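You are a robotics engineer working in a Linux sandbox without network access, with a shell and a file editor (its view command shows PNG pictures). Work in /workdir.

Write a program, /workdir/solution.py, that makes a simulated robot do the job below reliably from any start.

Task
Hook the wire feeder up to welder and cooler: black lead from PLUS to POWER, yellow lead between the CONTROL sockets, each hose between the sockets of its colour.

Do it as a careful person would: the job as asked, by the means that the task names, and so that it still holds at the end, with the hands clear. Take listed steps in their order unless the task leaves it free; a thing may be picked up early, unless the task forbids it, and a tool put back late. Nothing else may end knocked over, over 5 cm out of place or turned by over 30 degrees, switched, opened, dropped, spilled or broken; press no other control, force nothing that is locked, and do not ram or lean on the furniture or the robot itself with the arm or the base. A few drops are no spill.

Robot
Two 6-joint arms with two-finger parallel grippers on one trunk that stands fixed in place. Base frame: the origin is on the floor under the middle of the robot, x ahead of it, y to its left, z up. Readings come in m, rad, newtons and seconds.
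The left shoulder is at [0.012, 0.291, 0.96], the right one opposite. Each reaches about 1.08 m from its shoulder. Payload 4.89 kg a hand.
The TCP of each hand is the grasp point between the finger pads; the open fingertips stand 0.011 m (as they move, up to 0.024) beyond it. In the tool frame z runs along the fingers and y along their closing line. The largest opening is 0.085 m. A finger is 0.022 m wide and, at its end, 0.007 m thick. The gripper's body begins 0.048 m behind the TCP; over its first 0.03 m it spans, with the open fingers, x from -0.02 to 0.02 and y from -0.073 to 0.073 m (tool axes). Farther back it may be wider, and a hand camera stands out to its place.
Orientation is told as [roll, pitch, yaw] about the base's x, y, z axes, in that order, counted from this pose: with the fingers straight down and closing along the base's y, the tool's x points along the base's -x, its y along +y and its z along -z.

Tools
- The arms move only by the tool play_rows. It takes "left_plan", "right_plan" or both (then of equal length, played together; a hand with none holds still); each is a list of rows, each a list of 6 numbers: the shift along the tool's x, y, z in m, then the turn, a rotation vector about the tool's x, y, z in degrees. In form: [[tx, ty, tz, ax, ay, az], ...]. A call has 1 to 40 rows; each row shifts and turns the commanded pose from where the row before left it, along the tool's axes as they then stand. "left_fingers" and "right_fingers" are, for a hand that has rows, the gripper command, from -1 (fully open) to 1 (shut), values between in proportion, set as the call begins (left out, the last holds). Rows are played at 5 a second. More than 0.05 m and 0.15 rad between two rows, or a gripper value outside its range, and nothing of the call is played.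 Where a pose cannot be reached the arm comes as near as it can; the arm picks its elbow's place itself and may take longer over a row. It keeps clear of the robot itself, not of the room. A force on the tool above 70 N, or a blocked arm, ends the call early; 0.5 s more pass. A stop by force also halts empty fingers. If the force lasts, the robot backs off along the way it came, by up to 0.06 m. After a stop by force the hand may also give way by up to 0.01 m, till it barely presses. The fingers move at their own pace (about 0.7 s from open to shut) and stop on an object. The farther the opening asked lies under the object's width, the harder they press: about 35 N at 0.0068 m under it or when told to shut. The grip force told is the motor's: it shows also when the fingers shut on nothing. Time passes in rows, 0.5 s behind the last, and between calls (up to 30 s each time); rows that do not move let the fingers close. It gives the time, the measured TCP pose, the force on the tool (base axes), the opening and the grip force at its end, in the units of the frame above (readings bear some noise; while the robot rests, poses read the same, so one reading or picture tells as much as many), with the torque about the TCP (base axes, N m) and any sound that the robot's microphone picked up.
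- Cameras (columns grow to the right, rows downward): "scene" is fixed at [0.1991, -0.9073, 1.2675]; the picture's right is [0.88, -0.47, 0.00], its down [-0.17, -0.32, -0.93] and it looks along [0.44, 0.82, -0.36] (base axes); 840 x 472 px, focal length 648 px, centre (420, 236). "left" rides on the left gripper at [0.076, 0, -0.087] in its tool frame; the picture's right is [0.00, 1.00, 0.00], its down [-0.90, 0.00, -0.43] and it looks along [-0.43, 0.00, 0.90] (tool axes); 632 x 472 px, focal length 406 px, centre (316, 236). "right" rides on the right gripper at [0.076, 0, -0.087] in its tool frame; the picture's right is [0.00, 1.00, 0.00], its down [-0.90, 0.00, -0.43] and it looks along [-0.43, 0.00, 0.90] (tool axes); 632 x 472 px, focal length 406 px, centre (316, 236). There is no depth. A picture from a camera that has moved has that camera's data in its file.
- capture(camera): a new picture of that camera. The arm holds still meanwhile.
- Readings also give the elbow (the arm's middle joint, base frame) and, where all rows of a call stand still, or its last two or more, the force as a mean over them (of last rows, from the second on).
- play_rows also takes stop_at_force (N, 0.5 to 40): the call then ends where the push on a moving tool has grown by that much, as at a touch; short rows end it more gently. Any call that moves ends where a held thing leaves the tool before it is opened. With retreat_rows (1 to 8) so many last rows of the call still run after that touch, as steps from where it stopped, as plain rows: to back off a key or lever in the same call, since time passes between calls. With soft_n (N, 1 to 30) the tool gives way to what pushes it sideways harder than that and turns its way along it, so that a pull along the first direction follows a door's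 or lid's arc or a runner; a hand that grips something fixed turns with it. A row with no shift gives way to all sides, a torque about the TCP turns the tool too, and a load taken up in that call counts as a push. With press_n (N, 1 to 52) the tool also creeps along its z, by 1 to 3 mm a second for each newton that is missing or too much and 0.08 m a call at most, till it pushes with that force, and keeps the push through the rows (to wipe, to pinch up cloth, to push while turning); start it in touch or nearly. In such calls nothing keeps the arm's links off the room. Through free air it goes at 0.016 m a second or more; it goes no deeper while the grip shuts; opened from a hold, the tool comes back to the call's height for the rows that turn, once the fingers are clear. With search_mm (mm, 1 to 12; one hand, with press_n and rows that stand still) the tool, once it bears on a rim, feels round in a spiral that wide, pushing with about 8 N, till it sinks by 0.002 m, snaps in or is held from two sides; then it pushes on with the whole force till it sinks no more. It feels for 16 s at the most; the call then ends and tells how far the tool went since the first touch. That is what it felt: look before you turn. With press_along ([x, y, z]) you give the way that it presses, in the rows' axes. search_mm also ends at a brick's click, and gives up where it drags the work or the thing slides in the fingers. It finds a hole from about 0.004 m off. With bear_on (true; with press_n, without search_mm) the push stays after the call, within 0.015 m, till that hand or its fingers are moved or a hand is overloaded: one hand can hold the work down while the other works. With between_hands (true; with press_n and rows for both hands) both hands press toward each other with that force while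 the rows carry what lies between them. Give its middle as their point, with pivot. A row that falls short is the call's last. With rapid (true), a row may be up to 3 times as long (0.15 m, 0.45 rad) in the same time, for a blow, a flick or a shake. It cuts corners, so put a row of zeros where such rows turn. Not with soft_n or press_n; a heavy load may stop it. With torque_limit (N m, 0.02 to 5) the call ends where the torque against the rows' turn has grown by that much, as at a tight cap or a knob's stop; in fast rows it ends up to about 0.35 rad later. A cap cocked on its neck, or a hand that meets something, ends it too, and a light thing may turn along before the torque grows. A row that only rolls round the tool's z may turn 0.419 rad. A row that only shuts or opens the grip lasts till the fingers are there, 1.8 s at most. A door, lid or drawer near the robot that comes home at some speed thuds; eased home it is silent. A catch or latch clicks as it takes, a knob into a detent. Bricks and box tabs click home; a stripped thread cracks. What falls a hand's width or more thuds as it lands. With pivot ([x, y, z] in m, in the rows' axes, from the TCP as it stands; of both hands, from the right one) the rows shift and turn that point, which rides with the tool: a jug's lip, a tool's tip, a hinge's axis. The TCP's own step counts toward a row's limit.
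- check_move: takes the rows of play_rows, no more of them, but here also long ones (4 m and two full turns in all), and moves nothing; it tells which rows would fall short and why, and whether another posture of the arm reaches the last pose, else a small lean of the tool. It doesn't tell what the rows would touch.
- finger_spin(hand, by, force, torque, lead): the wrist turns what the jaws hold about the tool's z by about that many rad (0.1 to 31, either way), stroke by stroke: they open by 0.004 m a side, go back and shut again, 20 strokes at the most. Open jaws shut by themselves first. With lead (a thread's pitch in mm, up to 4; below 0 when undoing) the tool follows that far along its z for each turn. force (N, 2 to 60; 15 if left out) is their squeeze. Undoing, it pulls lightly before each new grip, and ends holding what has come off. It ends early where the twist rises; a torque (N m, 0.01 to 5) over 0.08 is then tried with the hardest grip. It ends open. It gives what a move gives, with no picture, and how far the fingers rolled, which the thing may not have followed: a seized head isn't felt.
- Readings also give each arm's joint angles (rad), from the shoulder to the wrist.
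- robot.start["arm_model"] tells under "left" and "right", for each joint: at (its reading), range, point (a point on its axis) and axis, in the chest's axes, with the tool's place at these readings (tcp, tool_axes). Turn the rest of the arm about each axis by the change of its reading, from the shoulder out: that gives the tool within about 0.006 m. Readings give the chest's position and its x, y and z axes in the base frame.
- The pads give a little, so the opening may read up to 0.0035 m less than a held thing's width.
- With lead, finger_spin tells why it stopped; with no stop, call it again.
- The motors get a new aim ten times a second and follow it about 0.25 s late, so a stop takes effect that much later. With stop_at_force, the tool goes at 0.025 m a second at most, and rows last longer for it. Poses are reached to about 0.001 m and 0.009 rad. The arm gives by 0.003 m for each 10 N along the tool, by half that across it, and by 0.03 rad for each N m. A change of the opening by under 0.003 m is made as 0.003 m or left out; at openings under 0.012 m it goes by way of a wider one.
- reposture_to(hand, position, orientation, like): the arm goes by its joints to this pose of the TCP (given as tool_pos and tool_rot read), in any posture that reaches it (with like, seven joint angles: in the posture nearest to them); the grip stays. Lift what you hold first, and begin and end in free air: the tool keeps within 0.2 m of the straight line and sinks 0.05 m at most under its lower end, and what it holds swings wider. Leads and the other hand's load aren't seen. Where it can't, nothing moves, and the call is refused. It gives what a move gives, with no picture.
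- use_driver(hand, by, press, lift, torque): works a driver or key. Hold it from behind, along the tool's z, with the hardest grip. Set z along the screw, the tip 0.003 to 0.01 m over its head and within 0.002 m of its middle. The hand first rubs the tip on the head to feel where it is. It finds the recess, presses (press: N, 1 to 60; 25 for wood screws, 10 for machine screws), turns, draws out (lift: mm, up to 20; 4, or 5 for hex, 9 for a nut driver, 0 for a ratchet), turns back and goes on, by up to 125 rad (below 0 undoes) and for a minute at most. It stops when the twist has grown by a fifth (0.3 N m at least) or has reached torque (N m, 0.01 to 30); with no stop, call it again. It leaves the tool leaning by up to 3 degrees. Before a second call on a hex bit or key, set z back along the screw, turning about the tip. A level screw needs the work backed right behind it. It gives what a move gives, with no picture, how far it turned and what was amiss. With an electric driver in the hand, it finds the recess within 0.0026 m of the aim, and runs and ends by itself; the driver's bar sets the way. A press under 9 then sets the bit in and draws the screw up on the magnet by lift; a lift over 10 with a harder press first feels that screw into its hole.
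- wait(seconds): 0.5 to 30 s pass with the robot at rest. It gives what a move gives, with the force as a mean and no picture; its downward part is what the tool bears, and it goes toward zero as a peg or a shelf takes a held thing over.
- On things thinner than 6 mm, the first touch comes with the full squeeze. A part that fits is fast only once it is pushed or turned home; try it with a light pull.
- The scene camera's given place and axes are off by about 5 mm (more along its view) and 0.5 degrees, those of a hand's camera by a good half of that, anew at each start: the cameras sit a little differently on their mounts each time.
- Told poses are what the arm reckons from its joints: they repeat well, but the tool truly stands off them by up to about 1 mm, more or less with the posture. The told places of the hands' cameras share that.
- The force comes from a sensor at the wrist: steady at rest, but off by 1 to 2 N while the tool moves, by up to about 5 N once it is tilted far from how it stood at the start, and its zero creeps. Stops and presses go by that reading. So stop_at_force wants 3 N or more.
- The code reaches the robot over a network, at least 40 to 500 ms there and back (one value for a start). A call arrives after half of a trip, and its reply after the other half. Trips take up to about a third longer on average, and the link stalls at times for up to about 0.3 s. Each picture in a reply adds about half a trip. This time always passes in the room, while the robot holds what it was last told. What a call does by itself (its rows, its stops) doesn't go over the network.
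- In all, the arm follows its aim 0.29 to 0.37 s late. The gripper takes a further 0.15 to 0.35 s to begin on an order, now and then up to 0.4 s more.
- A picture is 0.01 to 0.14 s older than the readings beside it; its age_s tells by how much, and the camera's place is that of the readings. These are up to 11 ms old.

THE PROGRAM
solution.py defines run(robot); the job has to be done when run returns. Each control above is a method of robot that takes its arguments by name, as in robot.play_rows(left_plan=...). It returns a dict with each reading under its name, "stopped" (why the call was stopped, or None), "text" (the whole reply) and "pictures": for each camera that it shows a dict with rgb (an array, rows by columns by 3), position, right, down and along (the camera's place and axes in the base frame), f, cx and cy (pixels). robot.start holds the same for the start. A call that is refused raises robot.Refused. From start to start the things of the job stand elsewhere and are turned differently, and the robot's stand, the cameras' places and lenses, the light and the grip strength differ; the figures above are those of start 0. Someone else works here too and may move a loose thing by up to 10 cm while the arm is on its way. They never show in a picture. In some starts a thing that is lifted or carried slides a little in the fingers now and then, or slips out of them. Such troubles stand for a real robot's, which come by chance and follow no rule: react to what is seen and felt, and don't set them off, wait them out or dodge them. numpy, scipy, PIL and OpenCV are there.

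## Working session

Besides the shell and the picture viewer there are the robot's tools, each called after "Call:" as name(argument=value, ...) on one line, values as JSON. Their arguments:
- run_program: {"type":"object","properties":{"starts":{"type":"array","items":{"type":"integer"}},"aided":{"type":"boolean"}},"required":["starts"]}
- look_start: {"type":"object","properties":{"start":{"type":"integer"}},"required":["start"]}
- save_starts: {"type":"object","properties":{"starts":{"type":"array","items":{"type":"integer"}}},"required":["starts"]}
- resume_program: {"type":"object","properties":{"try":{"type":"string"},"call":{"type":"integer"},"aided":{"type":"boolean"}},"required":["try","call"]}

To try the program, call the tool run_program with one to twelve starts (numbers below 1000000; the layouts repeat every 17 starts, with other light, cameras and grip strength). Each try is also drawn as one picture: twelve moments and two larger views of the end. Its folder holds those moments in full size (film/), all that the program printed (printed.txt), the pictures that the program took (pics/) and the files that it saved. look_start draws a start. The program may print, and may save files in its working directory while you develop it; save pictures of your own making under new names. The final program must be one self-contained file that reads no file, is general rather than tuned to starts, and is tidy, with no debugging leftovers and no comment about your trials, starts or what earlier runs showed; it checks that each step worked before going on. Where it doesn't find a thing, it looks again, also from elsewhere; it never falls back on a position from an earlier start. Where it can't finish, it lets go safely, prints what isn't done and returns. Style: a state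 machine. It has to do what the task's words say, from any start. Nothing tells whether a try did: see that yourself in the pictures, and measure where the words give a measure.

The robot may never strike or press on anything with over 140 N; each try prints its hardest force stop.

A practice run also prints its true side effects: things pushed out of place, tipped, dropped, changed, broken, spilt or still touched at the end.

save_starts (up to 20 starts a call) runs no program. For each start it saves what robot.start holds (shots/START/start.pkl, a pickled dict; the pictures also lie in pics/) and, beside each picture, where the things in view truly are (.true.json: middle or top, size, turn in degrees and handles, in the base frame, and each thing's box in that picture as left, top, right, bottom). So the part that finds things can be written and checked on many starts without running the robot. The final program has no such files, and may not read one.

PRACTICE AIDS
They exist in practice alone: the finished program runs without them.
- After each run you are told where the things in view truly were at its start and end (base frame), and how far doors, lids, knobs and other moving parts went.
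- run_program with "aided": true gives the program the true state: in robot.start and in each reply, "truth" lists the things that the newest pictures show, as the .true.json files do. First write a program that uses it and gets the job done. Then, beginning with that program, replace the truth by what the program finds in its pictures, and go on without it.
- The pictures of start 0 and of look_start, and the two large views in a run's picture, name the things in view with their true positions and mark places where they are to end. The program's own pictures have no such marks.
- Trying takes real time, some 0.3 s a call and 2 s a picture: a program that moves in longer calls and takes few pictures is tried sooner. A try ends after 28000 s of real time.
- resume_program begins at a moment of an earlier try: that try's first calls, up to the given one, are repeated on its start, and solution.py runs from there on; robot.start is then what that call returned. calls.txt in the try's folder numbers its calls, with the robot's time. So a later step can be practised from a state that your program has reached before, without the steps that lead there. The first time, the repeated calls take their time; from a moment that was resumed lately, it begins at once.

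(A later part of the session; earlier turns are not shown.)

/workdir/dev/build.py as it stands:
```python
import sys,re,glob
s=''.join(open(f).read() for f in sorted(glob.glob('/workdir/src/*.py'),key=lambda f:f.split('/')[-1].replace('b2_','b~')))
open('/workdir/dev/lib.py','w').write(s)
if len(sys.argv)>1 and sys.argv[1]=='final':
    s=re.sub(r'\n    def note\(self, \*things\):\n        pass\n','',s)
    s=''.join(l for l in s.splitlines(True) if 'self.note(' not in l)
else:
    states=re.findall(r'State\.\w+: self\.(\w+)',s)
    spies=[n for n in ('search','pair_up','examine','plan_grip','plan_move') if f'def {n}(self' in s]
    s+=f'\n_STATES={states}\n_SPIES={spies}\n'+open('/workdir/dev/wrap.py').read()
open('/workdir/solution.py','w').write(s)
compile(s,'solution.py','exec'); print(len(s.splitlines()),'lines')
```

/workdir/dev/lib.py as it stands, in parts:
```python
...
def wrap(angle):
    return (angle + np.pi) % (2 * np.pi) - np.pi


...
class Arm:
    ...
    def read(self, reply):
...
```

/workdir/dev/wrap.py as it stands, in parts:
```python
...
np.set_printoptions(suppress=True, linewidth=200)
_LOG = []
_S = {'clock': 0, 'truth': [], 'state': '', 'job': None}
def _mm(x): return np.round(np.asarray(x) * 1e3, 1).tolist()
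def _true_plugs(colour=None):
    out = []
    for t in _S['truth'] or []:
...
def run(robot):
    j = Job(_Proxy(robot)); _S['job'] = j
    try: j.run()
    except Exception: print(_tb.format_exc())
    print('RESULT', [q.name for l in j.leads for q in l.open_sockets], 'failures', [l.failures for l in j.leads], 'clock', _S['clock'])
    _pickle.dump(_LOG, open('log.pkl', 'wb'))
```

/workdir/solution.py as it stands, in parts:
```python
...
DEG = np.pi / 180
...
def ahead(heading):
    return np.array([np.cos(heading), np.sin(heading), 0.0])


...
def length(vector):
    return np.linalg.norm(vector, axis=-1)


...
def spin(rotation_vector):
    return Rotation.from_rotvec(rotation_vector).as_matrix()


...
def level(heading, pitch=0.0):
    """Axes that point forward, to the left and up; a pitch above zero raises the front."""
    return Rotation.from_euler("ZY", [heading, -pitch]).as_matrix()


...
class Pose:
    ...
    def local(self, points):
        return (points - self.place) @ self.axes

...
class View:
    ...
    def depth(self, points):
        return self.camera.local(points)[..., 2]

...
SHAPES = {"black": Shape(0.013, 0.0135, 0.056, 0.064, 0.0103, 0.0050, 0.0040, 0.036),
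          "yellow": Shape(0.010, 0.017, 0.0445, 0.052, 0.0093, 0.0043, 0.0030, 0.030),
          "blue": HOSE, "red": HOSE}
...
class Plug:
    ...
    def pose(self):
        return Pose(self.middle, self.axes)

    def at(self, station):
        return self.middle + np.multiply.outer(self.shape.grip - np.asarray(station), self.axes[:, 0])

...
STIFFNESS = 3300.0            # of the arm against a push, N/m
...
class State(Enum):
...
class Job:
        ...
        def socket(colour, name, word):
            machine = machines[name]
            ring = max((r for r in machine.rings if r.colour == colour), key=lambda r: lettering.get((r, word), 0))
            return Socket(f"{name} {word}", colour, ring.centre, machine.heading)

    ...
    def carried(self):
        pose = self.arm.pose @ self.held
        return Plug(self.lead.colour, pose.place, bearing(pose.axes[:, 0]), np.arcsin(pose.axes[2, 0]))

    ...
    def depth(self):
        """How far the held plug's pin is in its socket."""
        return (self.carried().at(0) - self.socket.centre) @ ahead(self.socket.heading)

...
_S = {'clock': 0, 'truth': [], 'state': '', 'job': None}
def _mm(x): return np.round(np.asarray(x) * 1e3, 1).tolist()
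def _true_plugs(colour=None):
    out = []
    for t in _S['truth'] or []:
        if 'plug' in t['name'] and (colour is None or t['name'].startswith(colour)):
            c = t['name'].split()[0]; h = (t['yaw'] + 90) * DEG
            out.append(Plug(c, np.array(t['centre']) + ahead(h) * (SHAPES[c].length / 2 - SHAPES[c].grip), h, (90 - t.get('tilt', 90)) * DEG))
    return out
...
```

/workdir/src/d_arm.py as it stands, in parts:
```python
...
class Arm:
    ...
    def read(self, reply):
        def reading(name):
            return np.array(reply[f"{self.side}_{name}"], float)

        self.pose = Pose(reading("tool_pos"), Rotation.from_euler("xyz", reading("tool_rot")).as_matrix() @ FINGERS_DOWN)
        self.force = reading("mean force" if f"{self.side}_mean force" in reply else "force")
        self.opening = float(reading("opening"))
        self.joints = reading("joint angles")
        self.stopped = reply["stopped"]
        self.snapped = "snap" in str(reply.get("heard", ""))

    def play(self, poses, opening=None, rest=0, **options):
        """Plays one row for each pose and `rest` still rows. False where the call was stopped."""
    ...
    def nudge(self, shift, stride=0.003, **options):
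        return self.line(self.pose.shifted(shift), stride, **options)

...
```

Call:
run_program(starts=[0,1,2,3], aided=true)

```text
start 0: the program ran to its end; ended at 724 s after 385 calls; force stops 0; side effects: none; picture: runs/007_start0/film.png
truly, at the start (base frame, m): black lead middle [0.404, -0.072, 0.746]; black plug middle [0.479, 0.032, 0.75], turned -64.0 degrees; black plug middle [0.532, -0.076, 0.75], turned -64.0 degrees; yellow lead middle [0.618, -0.322, 0.744]; yellow plug middle [0.668, -0.206, 0.749], turned -51.0 degrees; yellow plug middle [0.742, -0.301, 0.749], turned -50.0 degrees; blue hose middle [0.698, -0.359, 0.747]; blue plug middle [0.712, -0.232, 0.748], turned -34.0 degrees; blue plug middle [0.811, -0.299, 0.748], turned -34.0 degrees; red hose middle [0.799, -0.444, 0.745]; red plug middle [0.87, -0.337, 0.748], turned -61.0 degrees; red plug middle [0.926, -0.443, 0.748], turned -62.0 degrees; welder middle [0.682, 0.138, 0.891], turned -45.0 degrees; wire feeder middle [0.87, -0.026, 0.808], turned -47.0 degrees
truly, at the end (base frame, m): black lead middle [0.563, -0.103, 0.766]; black plug middle [0.571, 0.025, 0.784], turned -44.0 degrees; black plug middle [0.7, -0.07, 0.785], turned -48.0 degrees; yellow lead middle [0.608, -0.144, 0.769]; yellow plug middle [0.621, -0.016, 0.785], turned -43.0 degrees; yellow plug middle [0.74, -0.111, 0.785], turned -43.0 degrees; blue hose middle [0.76, -0.308, 0.759]; blue plug middle [0.694, -0.178, 0.775], turned -4.0 degrees; blue plug middle [0.908, -0.254, 0.786], turned -54.0 degrees; red hose middle [0.809, -0.325, 0.772]; red plug middle [0.821, -0.189, 0.786], turned -45.0 degrees; red plug middle [0.957, -0.316, 0.786], turned -54.0 degrees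; water cooler middle [1.05, -0.196, 0.881], turned -53.0 degrees; yellow clamp bar middle [1.007, -0.533, 0.746], turned 45.0 degrees; wire feeder middle [0.87, -0.026, 0.808], turned -47.0 degrees
 INSERT
   [313] push 1.7 [2.1, 0.2, -1.4]
   [314] push 3.9 [6.9, 0.6, -2.6]
   [315] push 7.1 [5.7, -0.0, -2.8]
   [316] push 8.1 [10.9, 0.7, -2.5]
   [317] push 9.1 [16.0, -0.7, -3.6]
   [318] stop: None heard: snap {} 
   [318] push 12.5 [16.2, -1.7, -3.3]
   [319] push 12.5 [2.8, 1.5, 0.2]
[319] t=595 insert -> RELEASE
   [324] search blue sc 1.00 at [-62, 117, 8] of feeder IN h 48 err [2.0, -0.0, -2.3] h 0.1 pitch -0.1/13.0
   [324] pair_up feeder IN; blue sc 1.00 at [-62, 117, 8] of feeder IN h 48 err [2.0, -0.0, -2.3] h 0.1 pitch -0.1/13.0
   [328] examine blue sc 0.67 at [-64, 115, 11] of feeder IN h 48 err [0.0, 0.1, 1.2] h 0.1 pitch -11.3/13.0
   [328] plan_grip grip open 22 lean 17 clutter 0.20
[328] t=614 find -> FREE
   [330] plan_move blue sc 0.67 at [-90, -4, 8] of feeder IN h -2 err [-103.8, -60.9, 22.1] h -49.3 pitch 0.0/13.0
   [330] cable grip open 19 lean 6 clutter 0.00 46.7
   [336] touch True -0.1
   [338] cable opening 5.7
[343] t=650 free -> CHOOSE
   [346] search blue sc 1.00 at [-85, 44, 8] of feeder IN h 44 err [25.0, -3.1, -19.3] h 0.9 pitch 0.1/-17.0
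   [346] pair_up feeder IN; blue sc 1.00 at [-85, 44, 8] of feeder IN h 44 err [25.0, -3.1, -19.3] h 0.9 pitch 0.1/-17.0
   [350] examine None
blue hose: the plug did not show at a close look
[350] t=662 find -> CHOOSE
   [353] search blue sc 1.00 at [-85, 44, 8] of feeder IN h 44 err [25.1, -3.1, -19.3] h 0.9 pitch 0.1/-17.0
   [353] pair_up feeder IN; blue sc 1.00 at [-85, 44, 8] of feeder IN h 44 err [25.1, -3.1, -19.3] h 0.9 pitch 0.1/-17.0
   [357] examine None
blue hose: the plug did not show at a close look
[357] t=674 find -> CHOOSE
   [360] search blue sc 1.00 at [-85, 45, 8] of feeder IN h 43 err [25.3, -3.2, -19.2] h 0.8 pitch 0.1/-17.0
   [360] pair_up feeder IN; blue sc 1.00 at [-85, 45, 8] of feeder IN h 43 err [25.3, -3.2, -19.2] h 0.8 pitch 0.1/-17.0
   [364] examine None
blue hose: the plug did not show at a close look
[364] t=687 find -> CHOOSE
   [367] search blue sc 1.00 at [-85, 45, 8] of feeder IN h 44 err [25.6, -3.2, -19.1] h 0.9 pitch 0.1/-17.0
   [367] pair_up feeder IN; blue sc 1.00 at [-85, 45, 8] of feeder IN h 44 err [25.6, -3.2, -19.1] h 0.9 pitch 0.1/-17.0
   [371] examine None
blue hose: the plug did not show at a close look
[371] t=698 find -> CHOOSE
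[384] t=721 inspect -> FINISH
Not done: black lead at welder PLUS.
Not done: blue hose at feeder IN.
[385] t=724 finish -> DONE
RESULT ['welder PLUS', 'feeder IN'] failures [4, 0, 0, 4.5] clock 723.9

start 1: the program ran to its end; ended at 882 s after 487 calls; force stops 0; side effects: none; picture: runs/007_start1/film.png
truly, at the start (base frame, m): black lead middle [0.458, -0.143, 0.745]; black plug middle [0.484, -0.018, 0.75], turned -40.0 degrees; black plug middle [0.576, -0.095, 0.75], turned -40.0 degrees; yellow lead middle [0.64, -0.204, 0.744]; yellow plug middle [0.669, -0.082, 0.749], turned -42.0 degrees; yellow plug middle [0.759, -0.162, 0.749], turned -43.0 degrees; blue hose middle [0.691, -0.26, 0.747]; blue plug middle [0.689, -0.131, 0.748], turned -27.0 degrees; blue plug middle [0.797, -0.19, 0.748], turned -28.0 degrees; red hose middle [0.654, -0.288, 0.749]; red plug middle [0.78, -0.277, 0.75], turned -111.0 degrees; red plug middle [0.746, -0.359, 0.748], turned -97.0 degrees; welder middle [0.698, 0.226, 0.891], turned -40.0 degrees
truly, at the end (base frame, m): black lead middle [0.55, -0.081, 0.757]; black plug middle [0.491, 0.049, 0.751], turned -5.0 degrees; black plug middle [0.688, -0.017, 0.786], turned -47.0 degrees; yellow lead middle [0.61, -0.069, 0.772]; yellow plug middle [0.649, 0.069, 0.786], turned -40.0 degrees; yellow plug middle [0.728, -0.056, 0.786], turned -47.0 degrees; blue hose middle [0.729, -0.243, 0.765]; blue plug middle [0.639, -0.1, 0.769], turned 5.0 degrees; blue plug middle [0.889, -0.209, 0.786], turned -46.0 degrees; red hose middle [0.818, -0.34, 0.756]; red plug middle [0.781, -0.215, 0.748], turned -15.0 degrees; red plug middle [0.945, -0.267, 0.785], turned -44.0 degrees;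 water cooler middle [1.021, -0.134, 0.881], turned -45.0 degrees; yellow clamp bar middle [1.007, -0.463, 0.746], turned 45.0 degrees; wire feeder middle [0.858, 0.027, 0.808], turned -47.0 degrees
PLY; blue sc 1.00 at [-54, -72, 8] of feeder IN h 6 err [-0.9, -0.4, 0.6] h 0.1 pitch 0.0/0.0
   [416] examine blue sc 1.00 at [-54, -72, 8] of feeder IN h 6 err [-1.0, -0.1, 0.5] h 0.1 pitch -0.3/0.0
   [416] plan_grip grip open 28 lean 18 clutter 0.01
[416] t=757 find -> GRIP
   [423] touch True 0.4
[425] t=773 take -> CARRY
   [426] hold sc 0.97 d [-1.1, 0.7, -1.5] dp 0.7 | belief err [0.5, -0.9, 1.0] h 1.2 pitch -0.0/0.0
   [433] hold sc 0.86 d [-1.3, 0.2, -1.2] dp 1.0 | belief err [-0.2, -0.2, 1.4] h 0.9 pitch 0.0/0.0
[433] t=783 carry -> INSERT
   [435] push 2.6 [-0.2, 0.1, -0.5]
   [436] push 4.3 [4.7, -2.0, -2.1]
   [437] push 7.2 [3.9, -1.1, -1.7]
   [438] push 9.4 [5.5, -1.5, 0.2]
   [439] push 11.0 [10.2, -2.6, -1.2]
   [440] push 13.8 [11.2, -0.8, -1.4]
   [441] stop: None heard: snap {} 
   [441] push 15.7 [14.2, 0.3, 0.1]
   [442] push 15.7 [4.8, 0.7, 1.3]
   [443] push 15.7 [1.1, 2.5, 0.2]
[443] t=801 insert -> RELEASE
   [448] search blue sc 1.00 at [-102, 94, 8] of feeder IN h 52 err [17.4, -0.9, -20.7] h 0.7 pitch 0.0/1.0
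   [448] pair_up feeder IN; blue sc 1.00 at [-102, 94, 8] of feeder IN h 52 err [17.4, -0.9, -20.7] h 0.7 pitch 0.0/1.0
   [452] examine None
blue hose: the plug did not show at a close look
[452] t=818 find -> CHOOSE
   [455] search blue sc 1.00 at [-101, 94, 8] of feeder IN h 52 err [17.6, -1.1, -20.7] h 0.4 pitch 0.0/1.0
   [455] pair_up feeder IN; blue sc 1.00 at [-101, 94, 8] of feeder IN h 52 err [17.6, -1.1, -20.7] h 0.4 pitch 0.0/1.0
   [459] examine None
blue hose: the plug did not show at a close look
[459] t=832 find -> CHOOSE
   [462] search blue sc 1.00 at [-101, 94, 8] of feeder IN h 52 err [17.9, -1.1, -20.7] h 0.3 pitch 0.1/1.0
   [462] pair_up feeder IN; blue sc 1.00 at [-101, 94, 8] of feeder IN h 52 err [17.9, -1.1, -20.7] h 0.3 pitch 0.1/1.0
   [466] examine None
blue hose: the plug did not show at a close look
[466] t=845 find -> CHOOSE
   [469] search blue sc 1.00 at [-102, 94, 8] of feeder IN h 52 err [17.4, -1.1, -20.7] h 0.3 pitch 0.0/1.0
   [469] pair_up feeder IN; blue sc 1.00 at [-102, 94, 8] of feeder IN h 52 err [17.4, -1.1, -20.7] h 0.3 pitch 0.0/1.0
   [473] examine None
blue hose: the plug did not show at a close look
[473] t=857 find -> CHOOSE
[486] t=880 inspect -> FINISH
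Not done: black lead at welder PLUS.
Not done: red hose at feeder OUT.
Not done: blue hose at feeder IN.
[487] t=882 finish -> DONE
RESULT ['welder PLUS', 'feeder OUT', 'feeder IN'] failures [4, 0, 4.0, 4] clock 882.3

start 2: the program ran to its end; ended at 639 s after 331 calls; force stops 0; side effects: none; picture: runs/007_start2/film.png
truly, at the start (base frame, m): black lead middle [0.394, 0.012, 0.746]; black plug middle [0.448, 0.123, 0.75], turned -54.0 degrees; black plug middle [0.514, 0.044, 0.75], turned -47.0 degrees; yellow lead middle [0.51, -0.088, 0.744]; yellow plug middle [0.59, 0.01, 0.749], turned -68.0 degrees; yellow plug middle [0.636, -0.101, 0.749], turned -66.0 degrees; blue hose middle [0.695, -0.286, 0.745]; blue plug middle [0.732, -0.164, 0.748], turned -45.0 degrees; blue plug middle [0.817, -0.249, 0.748], turned -45.0 degrees; red hose middle [0.839, -0.325, 0.745]; red plug middle [0.885, -0.206, 0.748], turned -49.0 degrees; red plug middle [0.964, -0.297, 0.748], turned -49.0 degrees; welder middle [0.689, 0.21, 0.891], turned -43.0 degrees; wire feeder middle [0.864, 0.037, 0.808], turned -47.0 degrees
truly, at the end (base frame, m): black lead middle [0.562, -0.033, 0.772]; black plug middle [0.584, 0.098, 0.785], turned -42.0 degrees; black plug middle [0.695, -0.007, 0.785], turned -47.0 degrees; yellow lead middle [0.607, -0.071, 0.767]; yellow plug middle [0.632, 0.057, 0.786], turned -44.0 degrees; yellow plug middle [0.735, -0.047, 0.785], turned -47.0 degrees; blue hose middle [0.771, -0.21, 0.77]; blue plug middle [0.777, -0.085, 0.786], turned -46.0 degrees; blue plug middle [0.913, -0.177, 0.786], turned -49.0 degrees; red hose middle [0.816, -0.259, 0.772]; red plug middle [0.815, -0.126, 0.786],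 turned -45.0 degrees; red plug middle [0.966, -0.237, 0.786], turned -49.0 degrees; water cooler middle [1.05, -0.109, 0.881], turned -48.0 degrees; yellow clamp bar middle [1.007, -0.462, 0.746], turned 45.0 degrees; wire feeder middle [0.864, 0.037, 0.808], turned -46.0 degrees
8] of cooler SUPPLY h 3 err [1.3, -1.2, 1.2] h 0.1 pitch 0.0/0.0; blue sc 1.00 at [-105, -27, 8] of feeder IN h 2 err [1.1, -1.5, 1.2] h 0.0 pitch 0.0/0.0
   [244] pair_up feeder IN; blue sc 1.00 at [-105, -27, 8] of feeder IN h 2 err [1.1, -1.5, 1.2] h 0.0 pitch 0.0/0.0
   [248] examine blue sc 1.00 at [-105, -27, 7] of feeder IN h 2 err [1.3, -1.4, 0.6] h 0.3 pitch 0.2/0.0
   [248] plan_grip grip open 28 lean 18 clutter 0.00
[248] t=481 find -> GRIP
   [255] touch True -0.5
[257] t=499 take -> CARRY
   [258] hold sc 1.00 d [0.6, -1.1, -0.2] dp 1.5 | belief err [1.2, 0.3, 0.3] h -0.3 pitch 0.1/0.0
   [265] hold sc 1.00 d [-0.0, -1.0, -0.2] dp 1.1 | belief err [2.2, -0.1, 0.5] h 0.1 pitch 0.2/0.0
[265] t=510 carry -> INSERT
   [267] push 2.4 [2.7, -2.2, -0.5]
   [268] push 4.4 [5.5, -2.8, -0.8]
   [269] push 7.6 [4.9, -2.9, -0.8]
   [270] push 8.7 [8.6, -1.7, -0.7]
   [271] push 10.1 [15.4, -3.2, -1.7]
   [272] stop: None heard: snap {} 
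   [272] push 14.3 [10.7, -2.4, -0.4]
   [273] push 14.3 [2.5, 0.8, 1.4]
[273] t=526 insert -> RELEASE
   [278] search blue sc 1.00 at [-126, -1, 8] of cooler SUPPLY h -26 err [1.7, -0.0, 1.2] h 0.5 pitch 0.0/0.0
   [278] pair_up cooler SUPPLY; blue sc 1.00 at [-126, -1, 8] of cooler SUPPLY h -26 err [1.7, -0.0, 1.2] h 0.5 pitch 0.0/0.0
   [282] examine blue sc 1.00 at [-126, -1, 7] of cooler SUPPLY h -26 err [1.5, -0.3, 0.9] h 0.4 pitch -0.2/0.0
   [282] plan_grip grip open 28 lean 18 clutter 0.00
[282] t=544 find -> GRIP
   [289] touch True -0.5
[291] t=561 take -> CARRY
   [292] hold sc 0.91 d [0.2, -0.2, -0.1] dp 0.3 | belief err [1.4, -0.2, 0.5] h 0.1 pitch 0.0/0.0
   [296] hold sc 1.00 d [0.1, -0.5, -0.4] dp 1.1 | belief err [0.8, -0.5, 0.6] h 0.8 pitch -0.2/0.0
[296] t=569 carry -> INSERT
   [298] push 2.2 [1.4, -1.9, -0.2]
   [299] push 3.9 [7.2, -3.8, -1.3]
   [300] push 7.1 [7.0, -1.6, -0.8]
   [301] push 8.0 [11.3, -2.2, -1.1]
   [302] push 8.8 [17.8, -2.3, -1.6]
   [303] push 9.8 [24.2, -2.6, -2.3]
   [304] push 9.8 [6.9, 0.7, 0.6]
   [305] push 9.9 [-0.8, 2.8, 2.7]
[305] t=587 insert -> PRESS
   [309] push 7.4 [-0.1, -0.2, -0.2]
   [310] push 9.9 [2.5, 0.7, -0.3]
   [311] push 11.6 [6.9, 0.6, 0.0]
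   [312] push 12.4 [11.7, -0.6, 0.0]
   [313] push 12.5 [22.4, -1.6, 0.2]
   [314] stop: None heard: snap {} 
   [314] push 16.7 [19.6, -0.2, -0.1]
   [315] push 16.7 [2.7, 1.3, 0.2]
[315] t=607 press_home -> RELEASE
[330] t=636 inspect -> FINISH
[331] t=639 finish -> DONE
RESULT [] failures [0, 0, 0, 0] clock 639.2

start 3: the program ran to its end; ended at 949 s after 465 calls; force stops 0; side effects: none; picture: runs/007_start3/film.png
truly, at the start (base frame, m): black lead middle [0.451, -0.116, 0.746]; black plug middle [0.489, 0.006, 0.75], turned -45.0 degrees; black plug middle [0.573, -0.08, 0.75], turned -45.0 degrees; yellow lead middle [0.608, -0.251, 0.744]; yellow plug middle [0.617, -0.126, 0.749], turned -32.0 degrees; yellow plug middle [0.718, -0.19, 0.749], turned -32.0 degrees; blue hose middle [0.732, -0.388, 0.745]; blue plug middle [0.744, -0.261, 0.748], turned -33.0 degrees; blue plug middle [0.845, -0.327, 0.748], turned -33.0 degrees; red hose middle [0.791, -0.537, 0.744]; red plug middle [0.813, -0.411, 0.748], turned -38.0 degrees; red plug middle [0.908, -0.484, 0.748], turned -37.0 degrees; welder middle [0.717, 0.097, 0.891], turned -45.0 degrees; wire feeder middle [0.876, -0.078, 0.808], turned -47.0 degrees
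truly, at the end (base frame, m): black lead middle [0.577, -0.142, 0.771]; black plug middle [0.608, -0.012, 0.785], turned -45.0 degrees; black plug middle [0.706, -0.12, 0.785], turned -48.0 degrees; yellow lead middle [0.622, -0.183, 0.762]; yellow plug middle [0.651, -0.059, 0.783], turned -45.0 degrees; yellow plug middle [0.748, -0.158, 0.785], turned -47.0 degrees; blue hose middle [0.784, -0.328, 0.771]; blue plug middle [0.789, -0.197, 0.786], turned -47.0 degrees; blue plug middle [0.927, -0.304, 0.786], turned -47.0 degrees; red hose middle [0.83, -0.376, 0.773]; red plug middle [0.827, -0.238, 0.786], turned -46.0 degrees; red plug middle [0.982, -0.362, 0.786], turned -48.0 degrees; water cooler middle [1.062, -0.233, 0.881], turned -47.0 degrees; yellow clamp bar middle [1.042, -0.569, 0.746], turned 45.0 degrees; yellow clamp bar middle [1.082, -0.608, 0.746], turned 45.0 degrees; wire feeder middle [0.878, -0.076, 0.808], turned -47.0 degrees
hold sc 1.00 d [0.4, 0.4, -0.8] dp 2.0 | belief err [-1.2, 0.5, -0.3] h 0.4 pitch 0.0/0.0
[384] t=786 carry -> INSERT
   [386] push 1.9 [-0.3, 0.4, 0.5]
   [387] push 3.7 [4.7, 0.4, -0.5]
   [388] push 6.3 [5.5, 0.9, -0.5]
   [389] push 7.8 [9.7, 0.2, -0.7]
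   [390] push 8.9 [15.8, -2.2, -1.8]
   [391] push 10.1 [20.7, 0.0, -1.8]
   [392] push 10.1 [6.4, 0.8, 1.7]
   [393] push 10.1 [-1.1, 4.1, 2.3]
[393] t=804 insert -> PRESS
   [397] push 8.0 [0.3, -0.0, -0.6]
   [398] push 10.5 [2.0, 0.9, -0.2]
   [399] push 11.9 [6.4, -0.0, -0.3]
   [400] push 13.1 [11.4, 0.3, -0.9]
   [401] push 13.2 [20.5, -1.4, -1.6]
   [402] push 13.6 [26.1, -0.4, -1.7]
   [403] stop: None heard: snap {} 
   [403] push 17.5 [25.4, -2.6, -2.4]
   [404] push 17.3 [6.2, 2.0, -0.2]
   [405] push 17.3 [3.9, 1.4, 0.1]
[405] t=829 press_home -> RELEASE
   [410] search blue sc 1.00 at [-75, 0, 8] of feeder IN h 36 err [-0.4, 1.8, 0.0] h 0.1 pitch -0.0/0.0
   [410] pair_up feeder IN; blue sc 1.00 at [-75, 0, 8] of feeder IN h 36 err [-0.4, 1.8, 0.0] h 0.1 pitch -0.0/0.0
   [414] examine blue sc 1.00 at [-76, 0, 7] of feeder IN h 35 err [-0.7, 1.8, -0.3] h -0.1 pitch -1.1/0.0
   [414] plan_grip grip open 28 lean 18 clutter 0.00
[414] t=847 find -> GRIP
   [421] touch True -0.1
[423] t=865 take -> CARRY
   [424] hold sc 0.75 d [0.4, 0.8, -0.3] dp 2.0 | belief err [-0.5, 0.5, -0.3] h -0.3 pitch -0.1/0.0
   [428] hold sc 0.99 d [0.4, -0.0, -0.5] dp 1.8 | belief err [-0.8, 0.3, -0.6] h -0.6 pitch 0.0/0.0
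[428] t=873 carry -> INSERT
   [430] push 3.0 [-0.1, 0.5, -0.0]
   [431] push 4.9 [5.4, -1.8, -1.3]
   [432] push 7.0 [9.3, -2.1, -1.3]
   [433] push 10.0 [7.8, -1.8, -1.6]
   [434] push 11.3 [14.1, -1.8, -0.5]
   [435] push 12.1 [20.7, -2.0, -0.7]
   [436] push 12.1 [4.2, 0.7, 2.0]
   [437] push 12.1 [1.1, 0.6, 2.9]
[437] t=892 insert -> PRESS
   [441] push 9.7 [0.5, -0.1, 0.8]
   [442] push 12.3 [1.4, 0.4, 0.8]
   [443] push 13.9 [6.1, 0.1, 1.0]
   [444] push 15.3 [10.0, 0.4, 0.3]
   [445] push 15.5 [18.7, -0.6, 0.4]
   [446] push 15.7 [27.0, 0.6, -0.7]
   [447] push 16.6 [35.0, -1.7, -1.6]
   [448] stop: None heard: snap {} 
   [448] push 22.5 [30.6, -1.5, -1.2]
   [449] push 22.2 [2.1, -0.0, 0.8]
[449] t=916 press_home -> RELEASE
[464] t=946 inspect -> FINISH
Not done: black lead at welder PLUS.
Not done: black lead at feeder POWER.
Not done: yellow lead at welder CONTROL.
[465] t=949 finish -> DONE
RESULT ['welder PLUS', 'feeder POWER', 'welder CONTROL'] failures [4, 4, 0.5, 0] clock 949.2
```

```bash
cd /workdir && python3 - <<'E'
s=open('dev/wrap.py').read()
s=s.replace("_LOG = []\n","_LOG = []\nimport builtins as _bi\n_TXT = open('log.txt', 'w')\ndef print(*a): _bi.print(*a, file=_TXT, flush=True)\n")
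s=s.replace("    print('RESULT',","    _bi.print('RESULT',")
s=s.replace("except Exception: print(_tb.format_exc())","except Exception: print(_tb.format_exc()); _bi.print(_tb.format_exc()[-600:])")
open('dev/wrap.py','w').write(s)
E
cat > dev/brief.sh <<'E'
#!/bin/bash
f=$1/log.txt; [ -f $f ] || f=$1/printed.txt
grep -v -E "\] push|pair_up|\] hold|heard: snap|touch True -?0\.|-> (GRIP|CARRY|INSERT|RELEASE)$" $f | sed -E 's/ of (welder|feeder|cooler)//g; s/, /,/g' | cut -c1-${2:-170}
E
chmod +x dev/brief.sh; dev/brief.sh runs/007_start3 | head -64
```

```text
[31] t=57 survey_sockets -> CHOOSE
   mount [1.6,0.9,-0.3] [ 0.39  0.04 -0.06] bench 740.2 [('feeder',43.4,[0.4,0.4,0.3,0.2]),('welder',44.8,[0.3,0.3,0.4]),('cooler',43.2,[0.1,0.0])]
   [34] search black sc 0.93 at [-97,95,10] PLUS h 2 err [-3.7,-0.8,0.5] h 1.6 pitch -0.1/0.0; black sc 0.87 at [-97,-24,10] PLUS h 0 err [-2.7,-0.1,0.5] h 0.2 pitch -0.1
   [38] examine black sc 0.65 at [-94,-24,6] PLUS h 1 err [0.4,0.4,-4.0] h 0.8 pitch -8.6/0.0
   [38] plan_grip grip open 33 lean 9 clutter 0.00
black lead: a finger landed on something
[43] t=84 take -> CHOOSE
   [46] search black sc 0.98 at [-97,96,10] PLUS h 0 err [-3.5,-0.2,0.5] h -0.1 pitch -0.1/0.0; black sc 0.86 at [-97,-24,10] PLUS h 0 err [-2.7,0.1,0.5] h 0.1 pitch -0.1
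   [50] examine black sc 0.68 at [-94,-23,7] PLUS h 1 err [-0.2,0.7,-2.7] h 0.5 pitch -8.2/0.0
   [50] plan_grip grip open 33 lean 10 clutter 0.00
   [70] stop: stopped in row 3 (right hand): it sank and bears again,or is held from two sides; the commanded pose is now the measured one heard: None {'the right tool we
   [71] search 7.6 [-2.9,-0.9,0.1]
[75] t=149 insert -> PRESS
   [89] stop: stopped in row 3 (right hand): the held thing left the tool; the commanded pose is now the measured one heard: None {} 
black lead: the plug did not latch
[91] t=183 press_home -> CHOOSE
   [100] search black sc 0.94 at [-112,45,10] PLUS h 39 err [-2.2,1.6,-0.5] h 0.3 pitch -0.0/0.0
   [104] examine black sc 0.94 at [-112,45,10] PLUS h 39 err [-1.9,1.4,-0.8] h -0.6 pitch -0.3/0.0
   [104] plan_grip grip open 33 lean 18 clutter 0.00
[128] t=259 insert -> PRESS
black lead: the plug did not latch
[144] t=294 press_home -> CHOOSE
   [153] search 
black lead: no loose plug found
[153] t=315 find -> CHOOSE
   [156] search yellow sc 1.00 at [-97,-23,9] CONTROL h 13 err [-1.0,1.6,0.5] h -0.4 pitch -0.0/0.0; yellow sc 1.00 at [-61,-2,9] CONTROL h 14 err [-1.3,1.0,0.5] h -0.1 p
   [160] examine yellow sc 1.00 at [-97,-24,9] CONTROL h 13 err [-1.4,1.2,0.6] h -0.3 pitch 1.4/0.0
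   [160] plan_grip grip open 31 lean 18 clutter 0.00
[184] t=374 insert -> PRESS
   [191] stop: stopped in row 5 (right hand): the held thing left the tool; the commanded pose is now the measured one heard: None {} 
yellow lead: the plug did not latch
[195] t=397 press_home -> CHOOSE
   [204] search yellow sc 1.00 at [-53,-1,9] CONTROL h -8 err [-0.9,0.2,-0.5] h 0.0 pitch 0.0/0.0
   [208] examine yellow sc 0.99 at [-54,-2,8] CONTROL h -9 err [-1.1,-0.1,-1.2] h -0.3 pitch 1.1/0.0
   [208] plan_grip grip open 31 lean 18 clutter 0.00
[232] t=473 insert -> PRESS
   [243] stop: stopped in row 4 (right hand): the held thing left the tool; the commanded pose is now the measured one heard: None {} 
   [254] search 
yellow lead: no loose plug found
[254] t=521 find -> CHOOSE
   [263] search 
yellow lead: no loose plug found
[263] t=544 find -> CHOOSE
   [272] search 
yellow lead: no loose plug found
[272] t=567 find -> CHOOSE
   [275] search red sc 1.00 at [-146,-115,8] OUT h 9 err [-1.3,1.4,0.0] h 0.5 pitch -0.0/0.0; red sc 1.00 at [-155,-38,8] RETURN h 10 err [-1.2,1.7,0.0] h -0.2 pitch 0.0/
   [279] examine red sc 1.00 at [-146,-115,7] OUT h 9 err [-1.2,1.2,-0.5] h 0.6 pitch 0.1/0.0
   [279] plan_grip grip open 28 lean 28 clutter 0.65
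[279] t=579 find -> FREE
   [281] plan_move red sc 1.00 at [-90,-25,8] OUT h 0 err [67.9,82.2,0.0] h -8.2 pitch 0.0/0.0
   [281] cable grip open 13 lean 22 clutter 0.01 55.8
   [290] cable opening 6.1
[295] t=616 free -> CHOOSE
   [298] search red sc 1.00 at [-89,-25,8] OUT h 3 err [-2.1,0.6,0.0] h 0.1 pitch 0.0/0.0; red sc 1.00 at [-155,-21,8] RETURN h -29 err [-1.6,-0.1,0.0] h -0.1 pitch -0.0/
   [302] examine red sc 1.00 at [-89,-25,8] OUT h 3 err [-1.8,0.4,-0.0] h 0.2 pitch 0.1/0.0
   [302] plan_grip grip open 28 lean 18 clutter 0.00
   [329] search red sc 1.00 at [-150,3,8] RETURN h -46 err [-1.5,-0.7,0.0] h -0.9 pitch 0.0/0.0
   [333] examine red sc 1.00 at [-150,2,8] RETURN h -46 err [-1.4,-0.9,-0.1] h -0.7 pitch 0.3/0.0
   [333] plan_grip grip open 28 lean 18 clutter 0.00
   [363] search blue sc 1.00 at [-94,39,8] SUPPLY h 13 err [-0.9,1.7,0.0] h -0.7 pitch 0.0/0.0; blue sc 1.00 at [-92,-15,8] IN h 13 err [-0.3,1.1,0.0] h -0.7 pitch -0.0/0
   [367] examine blue sc 1.00 at [-94,39,8] SUPPLY h 14 err [-1.0,1.5,0.1] h 0.0 pitch -0.4/0.0
   [367] plan_grip grip open 28 lean 18 clutter 0.00
[393] t=804 insert -> PRESS
```

```bash
cd /workdir && f=runs/007_start3/printed.txt; p(){ awk -v a=$2 -v b=$3 '{ if (match($0,/\[[0-9]+\]/)) {n=substr($0,RSTART+1,RLENGTH-2)+0}; if (n>=a && n<=b) print }' $1 | sed -E 's/, /,/g; s/^ +//' | cut -c1-${4:-260}; }; p $f 58 91 420; echo; p $f 118 144 | tr '\n' ' '; echo; echo; p $f 174 195 | tr '\n' ' '; echo; echo; p $f 223 246 | tr '\n' ' '
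```

```text
[59] t=116 take -> CARRY
[60] hold sc 0.72 d [0.5,0.4,1.0] dp 7.5 | belief err [-0.2,0.1,-3.6] h 0.6 pitch -8.2/0.0
[67] hold sc 0.69 d [0.7,0.5,1.2] dp 7.0 | belief err [1.1,-0.0,-3.5] h 0.2 pitch 0.5/-9.0
[67] t=128 carry -> INSERT
[69] push 1.6 [5.5,0.3,-0.1]
[70] stop: stopped in row 3 (right hand): it sank and bears again,or is held from two sides; the commanded pose is now the measured one heard: None {'the right tool went since the first touch': [0.0052,0.0039,-0.007]} 
[71] search 7.6 [-2.9,-0.9,0.1]
[72] push 7.6 [6.4,-0.5,-1.3]
[73] push 7.7 [16.3,-2.3,-3.3]
[74] push 7.8 [24.9,-1.8,-5.0]
[75] push 7.9 [3.4,2.1,0.7]
[75] t=149 insert -> PRESS
[79] push 4.9 [3.4,0.2,-0.1]
[80] push 6.0 [10.1,-0.7,0.8]
[81] push 6.6 [15.8,-1.4,0.3]
[82] push 6.6 [25.7,-1.2,-1.2]
[83] push 6.7 [34.4,-0.7,-2.8]
[84] push 7.1 [42.4,-0.3,-3.3]
[85] push 8.2 [49.0,-2.0,-1.4]
[86] push 10.1 [51.9,-2.2,-1.0]
[87] push 13.0 [52.1,-1.5,-1.8]
[88] push 15.2 [6.7,-0.7,1.4]
[89] stop: stopped in row 3 (right hand): the held thing left the tool; the commanded pose is now the measured one heard: None {} 
[89] push 14.8 [0.8,-0.5,0.3]
black lead: the plug did not latch
[91] t=183 press_home -> CHOOSE

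[121] hold sc 0.69 d [0.7,0.6,-0.5] dp -2.5 | belief err [-1.5,-0.1,-0.5] h 0.0 pitch 0.3/0.0 [121] t=245 carry -> INSERT [123] push 2.0 [2.5,0.5,-0.4] [124] push 3.8 [6.9,0.9,-1.2] [125] push 6.9 [6.3,-0.3,-1.7] [126] push 8.0 [12.9,0.4,-2.2] [127] push 9.1 [18.4,-0.5,-3.4] [128] push 9.0 [3.4,0.7,1.3] [128] t=259 insert -> PRESS [132] push 6.9 [0.3,-0.3,0.0] [133] push 8.9 [4.6,-0.1,0.1] [134] push 9.8 [10.4,-1.0,0.5] [135] push 10.7 [16.5,-0.5,-0.1] [136] push 10.7 [24.5,0.3,-1.1] [137] push 10.8 [34.6,1.3,-2.5] [138] push 11.0 [43.5,0.3,-2.3] [139] push 11.4 [50.5,1.8,-3.4] [140] push 12.3 [56.8,0.3,-2.4] [141] stop: stopped in row 8 (right hand): the held thing left the tool; the commanded pose is now the measured one heard: snap {}  [141] push 14.3 [9.0,-0.3,1.0] [142] push 12.4 [0.2,-0.6,0.4] black lead: the plug did not latch [144] t=294 press_home -> CHOOSE 

[177] hold sc 0.88 d [0.7,0.3,-0.8] dp 0.5 | belief err [-1.2,0.1,0.5] h -0.0 pitch -0.2/-1.0 [177] t=359 carry -> INSERT [179] push 1.6 [4.5,-0.3,-0.9] [180] push 2.1 [10.0,-0.1,-2.6] [181] push 4.5 [11.9,1.1,-1.6] [182] push 5.6 [18.2,0.5,-0.9] [183] push 5.6 [4.9,0.9,1.8] [184] push 5.6 [0.2,0.4,4.5] [184] t=374 insert -> PRESS [188] push 3.9 [0.6,0.0,-0.1] [189] push 4.8 [4.8,0.7,-0.2] [190] push 6.1 [9.5,-0.7,-0.3] [191] stop: stopped in row 5 (right hand): the held thing left the tool; the commanded pose is now the measured one heard: None {}  [191] push 12.4 [11.1,0.2,0.2] [192] push 11.9 [-7.9,0.1,-0.2] [193] push 12.0 [-2.7,0.2,-0.2] yellow lead: the plug did not latch [195] t=397 press_home -> CHOOSE 

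[225] hold sc 0.85 d [1.1,0.4,-0.5] dp 0.6 | belief err [-1.3,0.3,-0.9] h 0.1 pitch 0.0/0.0 [225] t=458 carry -> INSERT [227] push 3.1 [1.9,-0.4,-1.0] [228] push 4.4 [6.4,0.2,-1.3] [229] push 4.8 [15.3,-2.9,-3.5] [230] push 7.4 [17.2,-2.0,-1.8] [231] push 8.4 [23.1,-2.1,-2.7] [232] push 8.3 [3.5,-0.3,0.8] [232] t=473 insert -> PRESS [236] push 5.5 [0.6,0.4,0.7] [237] push 8.2 [1.1,0.2,0.6] [238] push 9.8 [7.7,-0.2,0.5] [239] push 10.7 [13.0,0.1,0.5] [240] push 10.8 [21.5,-0.9,-0.1] [241] stop: None heard: snap {}  [241] push 14.5 [17.1,-0.7,0.3] [242] push 14.4 [6.5,0.3,0.5] [243] stop: stopped in row 4 (right hand): the held thing left the tool; the commanded pose is now the measured one heard: None {}  [243] push 14.4 [2.0,0.0,0.5] [243] t=495 press_home -> RELEASE 
```

```bash
cd /workdir && python3 - <<'E'
s=open('src/d_arm.py').read()
s=s.replace('''        self.opening = float(reading("opening"))
''','''        self.torque = reading("ft_torque")
        self.opening = float(reading("opening"))
''')
open('src/d_arm.py','w').write(s)
E
cat > dev/exp1.py <<'E'

def _wrench(j):
    ax = level(j.socket.heading); P = j.socket.centre + 0.004 * ax[:, 0]
    F = j.unloaded - j.arm.force; T = j.unloaded_t - j.arm.torque
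    return F @ ax, (T + np.cross(j.arm.pose.place - P, F)) @ ax
def _show(j, tag):
    F, M = _wrench(j); c = j.carried(); t = Pose(j.socket.centre, level(j.socket.heading)).local(c.at(0))
    print(f"X {tag:8s} tip {_mm(t)} F {np.round(F,1).tolist()} M {np.round(M,3).tolist()} pitch {c.pitch/DEG:.2f} head {wrap(c.heading-j.socket.heading)/DEG:.2f}", 'SNAP' * j.arm.snapped)
    return j.arm.snapped
def _move(j, shift, rot):
    ax = level(j.socket.heading); P = j.socket.centre + 0.004 * ax[:, 0]; R = spin(ax @ np.array(rot, float)); p = j.arm.pose
    j.arm.play([Pose(P + R @ (p.place - P) + ax @ np.array(shift, float), R @ p.axes)], rest=3)
def insert(j):
    arm = j.arm; arm.play([], rest=3); j.unloaded = arm.force; j.unloaded_t = arm.torque
    print('X ---', j.socket.name, list(k for k in _S['rep'] if 'right' in k))
    arm.play([], rest=3); _show(j, 'rest'); arm.play([], rest=3); _show(j, 'rest')
    arm.nudge((0.002 - j.depth()) * ahead(j.socket.heading), rest=3); _show(j, 'in')
    for _ in range(8):
        if _wrench(j)[0][0] > 9: break
        _move(j, [0.002, 0, 0], [0, 0, 0])
        if _show(j, 'fwd'): return State.RELEASE
    for rot in ([0, 1, 0], [0, -1, 0], [0, -1, 0], [0, 1, 0], [0, 0, 1], [0, 0, -1], [0, 0, -1], [0, 0, 1]):
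        _move(j, [0, 0, 0], np.array(rot) * 1.5 * DEG)
        if _show(j, f'r{rot[1]},{rot[2]}'): return State.RELEASE
    for _ in range(24):
        F, M = _wrench(j)
        if F[0] > 34 or j.depth() > SHAPES[j.lead.colour].pin + 0.004: break
        _move(j, [0.001, -0.7 * F[1] / STIFFNESS, -0.7 * F[2] / STIFFNESS], -0.05 * M * [0, 1, 1])
        if _show(j, 'null'):
            _move(j, [-F[0] / STIFFNESS * .8, 0, 0], [0, 0, 0]); return State.RELEASE
    _move(j, [-_wrench(j)[0][0] / STIFFNESS * .8, 0, 0], [0, 0, 0])
    return State.RELEASE
Job.insert = insert
_ex = Job.examine
def examine(j, guess):
    T = _true_plugs(guess.colour); t = min(T, key=lambda t: length(t.middle - guess.middle))
    p, views = _ex(j, t)
    return (p if p and p.colour != 'black' else replace(t, score=1)), views
Job.examine = examine
E
python3 dev/build.py; cat dev/exp1.py >> solution.py
```

```text
1354 lines
```

Call:
run_program(starts=[3,4], aided=true)

```text
start 3: the program ran to its end; ended at 874 s after 465 calls; force stops 0; side effects: none; picture: runs/008_start3/film.png
truly, at the start (base frame, m): black lead middle [0.451, -0.116, 0.746]; black plug middle [0.489, 0.006, 0.75], turned -45.0 degrees; black plug middle [0.573, -0.08, 0.75], turned -45.0 degrees; yellow lead middle [0.608, -0.251, 0.744]; yellow plug middle [0.617, -0.126, 0.749], turned -32.0 degrees; yellow plug middle [0.718, -0.19, 0.749], turned -32.0 degrees; blue hose middle [0.732, -0.388, 0.745]; blue plug middle [0.744, -0.261, 0.748], turned -33.0 degrees; blue plug middle [0.845, -0.327, 0.748], turned -33.0 degrees; red hose middle [0.791, -0.537, 0.744]; red plug middle [0.813, -0.411, 0.748], turned -38.0 degrees; red plug middle [0.908, -0.484, 0.748], turned -37.0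 degrees; welder middle [0.717, 0.097, 0.891], turned -45.0 degrees; wire feeder middle [0.876, -0.078, 0.808], turned -47.0 degrees
truly, at the end (base frame, m): black lead middle [0.577, -0.143, 0.771]; black plug middle [0.608, -0.012, 0.785], turned -45.0 degrees; black plug middle [0.706, -0.122, 0.785], turned -47.0 degrees; yellow lead middle [0.621, -0.181, 0.768]; yellow plug middle [0.654, -0.056, 0.786], turned -46.0 degrees; yellow plug middle [0.747, -0.161, 0.785], turned -47.0 degrees; blue hose middle [0.781, -0.331, 0.768]; blue plug middle [0.788, -0.2, 0.786], turned -47.0 degrees; blue plug middle [0.924, -0.307, 0.785], turned -48.0 degrees; red hose middle [0.83, -0.378, 0.775]; red plug middle [0.827, -0.241, 0.786], turned -45.0 degrees; red plug middle [0.981, -0.362, 0.786], turned -49.0 degrees; water cooler middle [1.062, -0.233, 0.881], turned -47.0 degrees; yellow clamp bar middle [1.042, -0.569, 0.746], turned 45.0 degrees; yellow clamp bar middle [1.082, -0.608, 0.746], turned 45.0 degrees; wire feeder middle [0.876, -0.078, 0.808], turned -47.0 degrees
RESULT [] failures [0, 0, 0.5, 0] clock 874.2

start 4: the program ran to its end; ended at 728 s after 449 calls; force stops 0; side effects: none; picture: runs/008_start4/film.png
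truly, at the start (base frame, m): black lead middle [0.502, -0.189, 0.748]; black plug middle [0.474, -0.067, 0.75], turned -16.0 degrees; black plug middle [0.586, -0.093, 0.751], turned -14.0 degrees; yellow lead middle [0.523, -0.165, 0.744]; yellow plug middle [0.566, -0.046, 0.749], turned -47.0 degrees; yellow plug middle [0.647, -0.138, 0.749], turned -49.0 degrees; blue hose middle [0.636, -0.254, 0.745]; blue plug middle [0.712, -0.151, 0.748], turned -65.0 degrees; blue plug middle [0.765, -0.262, 0.748], turned -65.0 degrees; red hose middle [0.618, -0.39, 0.746]; red plug middle [0.648, -0.253, 0.749], turned -40.0 degrees; red plug middle [0.755, -0.382, 0.748], turned -57.0 degrees; welder middle [0.631, 0.172, 0.891], turned -40.0 degrees
truly, at the end (base frame, m): black lead middle [0.518, -0.08, 0.771]; black plug middle [0.533, 0.053, 0.785], turned -39.0 degrees; black plug middle [0.652, -0.049, 0.785], turned -46.0 degrees; yellow lead middle [0.565, -0.115, 0.765]; yellow plug middle [0.583, 0.014, 0.785], turned -40.0 degrees; yellow plug middle [0.693, -0.088, 0.785], turned -45.0 degrees; blue hose middle [0.711, -0.256, 0.768]; blue plug middle [0.736, -0.124, 0.786], turned -45.0 degrees; blue plug middle [0.845, -0.237, 0.785], turned -49.0 degrees; red hose middle [0.759, -0.304, 0.772]; red plug middle [0.776, -0.164, 0.786], turned -44.0 degrees; red plug middle [0.9, -0.295, 0.786], turned -51.0 degrees; water cooler middle [0.987, -0.169, 0.881], turned -49.0 degrees; yellow clamp bar middle [0.971, -0.498, 0.746], turned 45.0 degrees; wire feeder middle [0.82, 0.0, 0.808], turned -45.0 degrees
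RESULT [] failures [0, 0, 0, 0] clock 727.7
```

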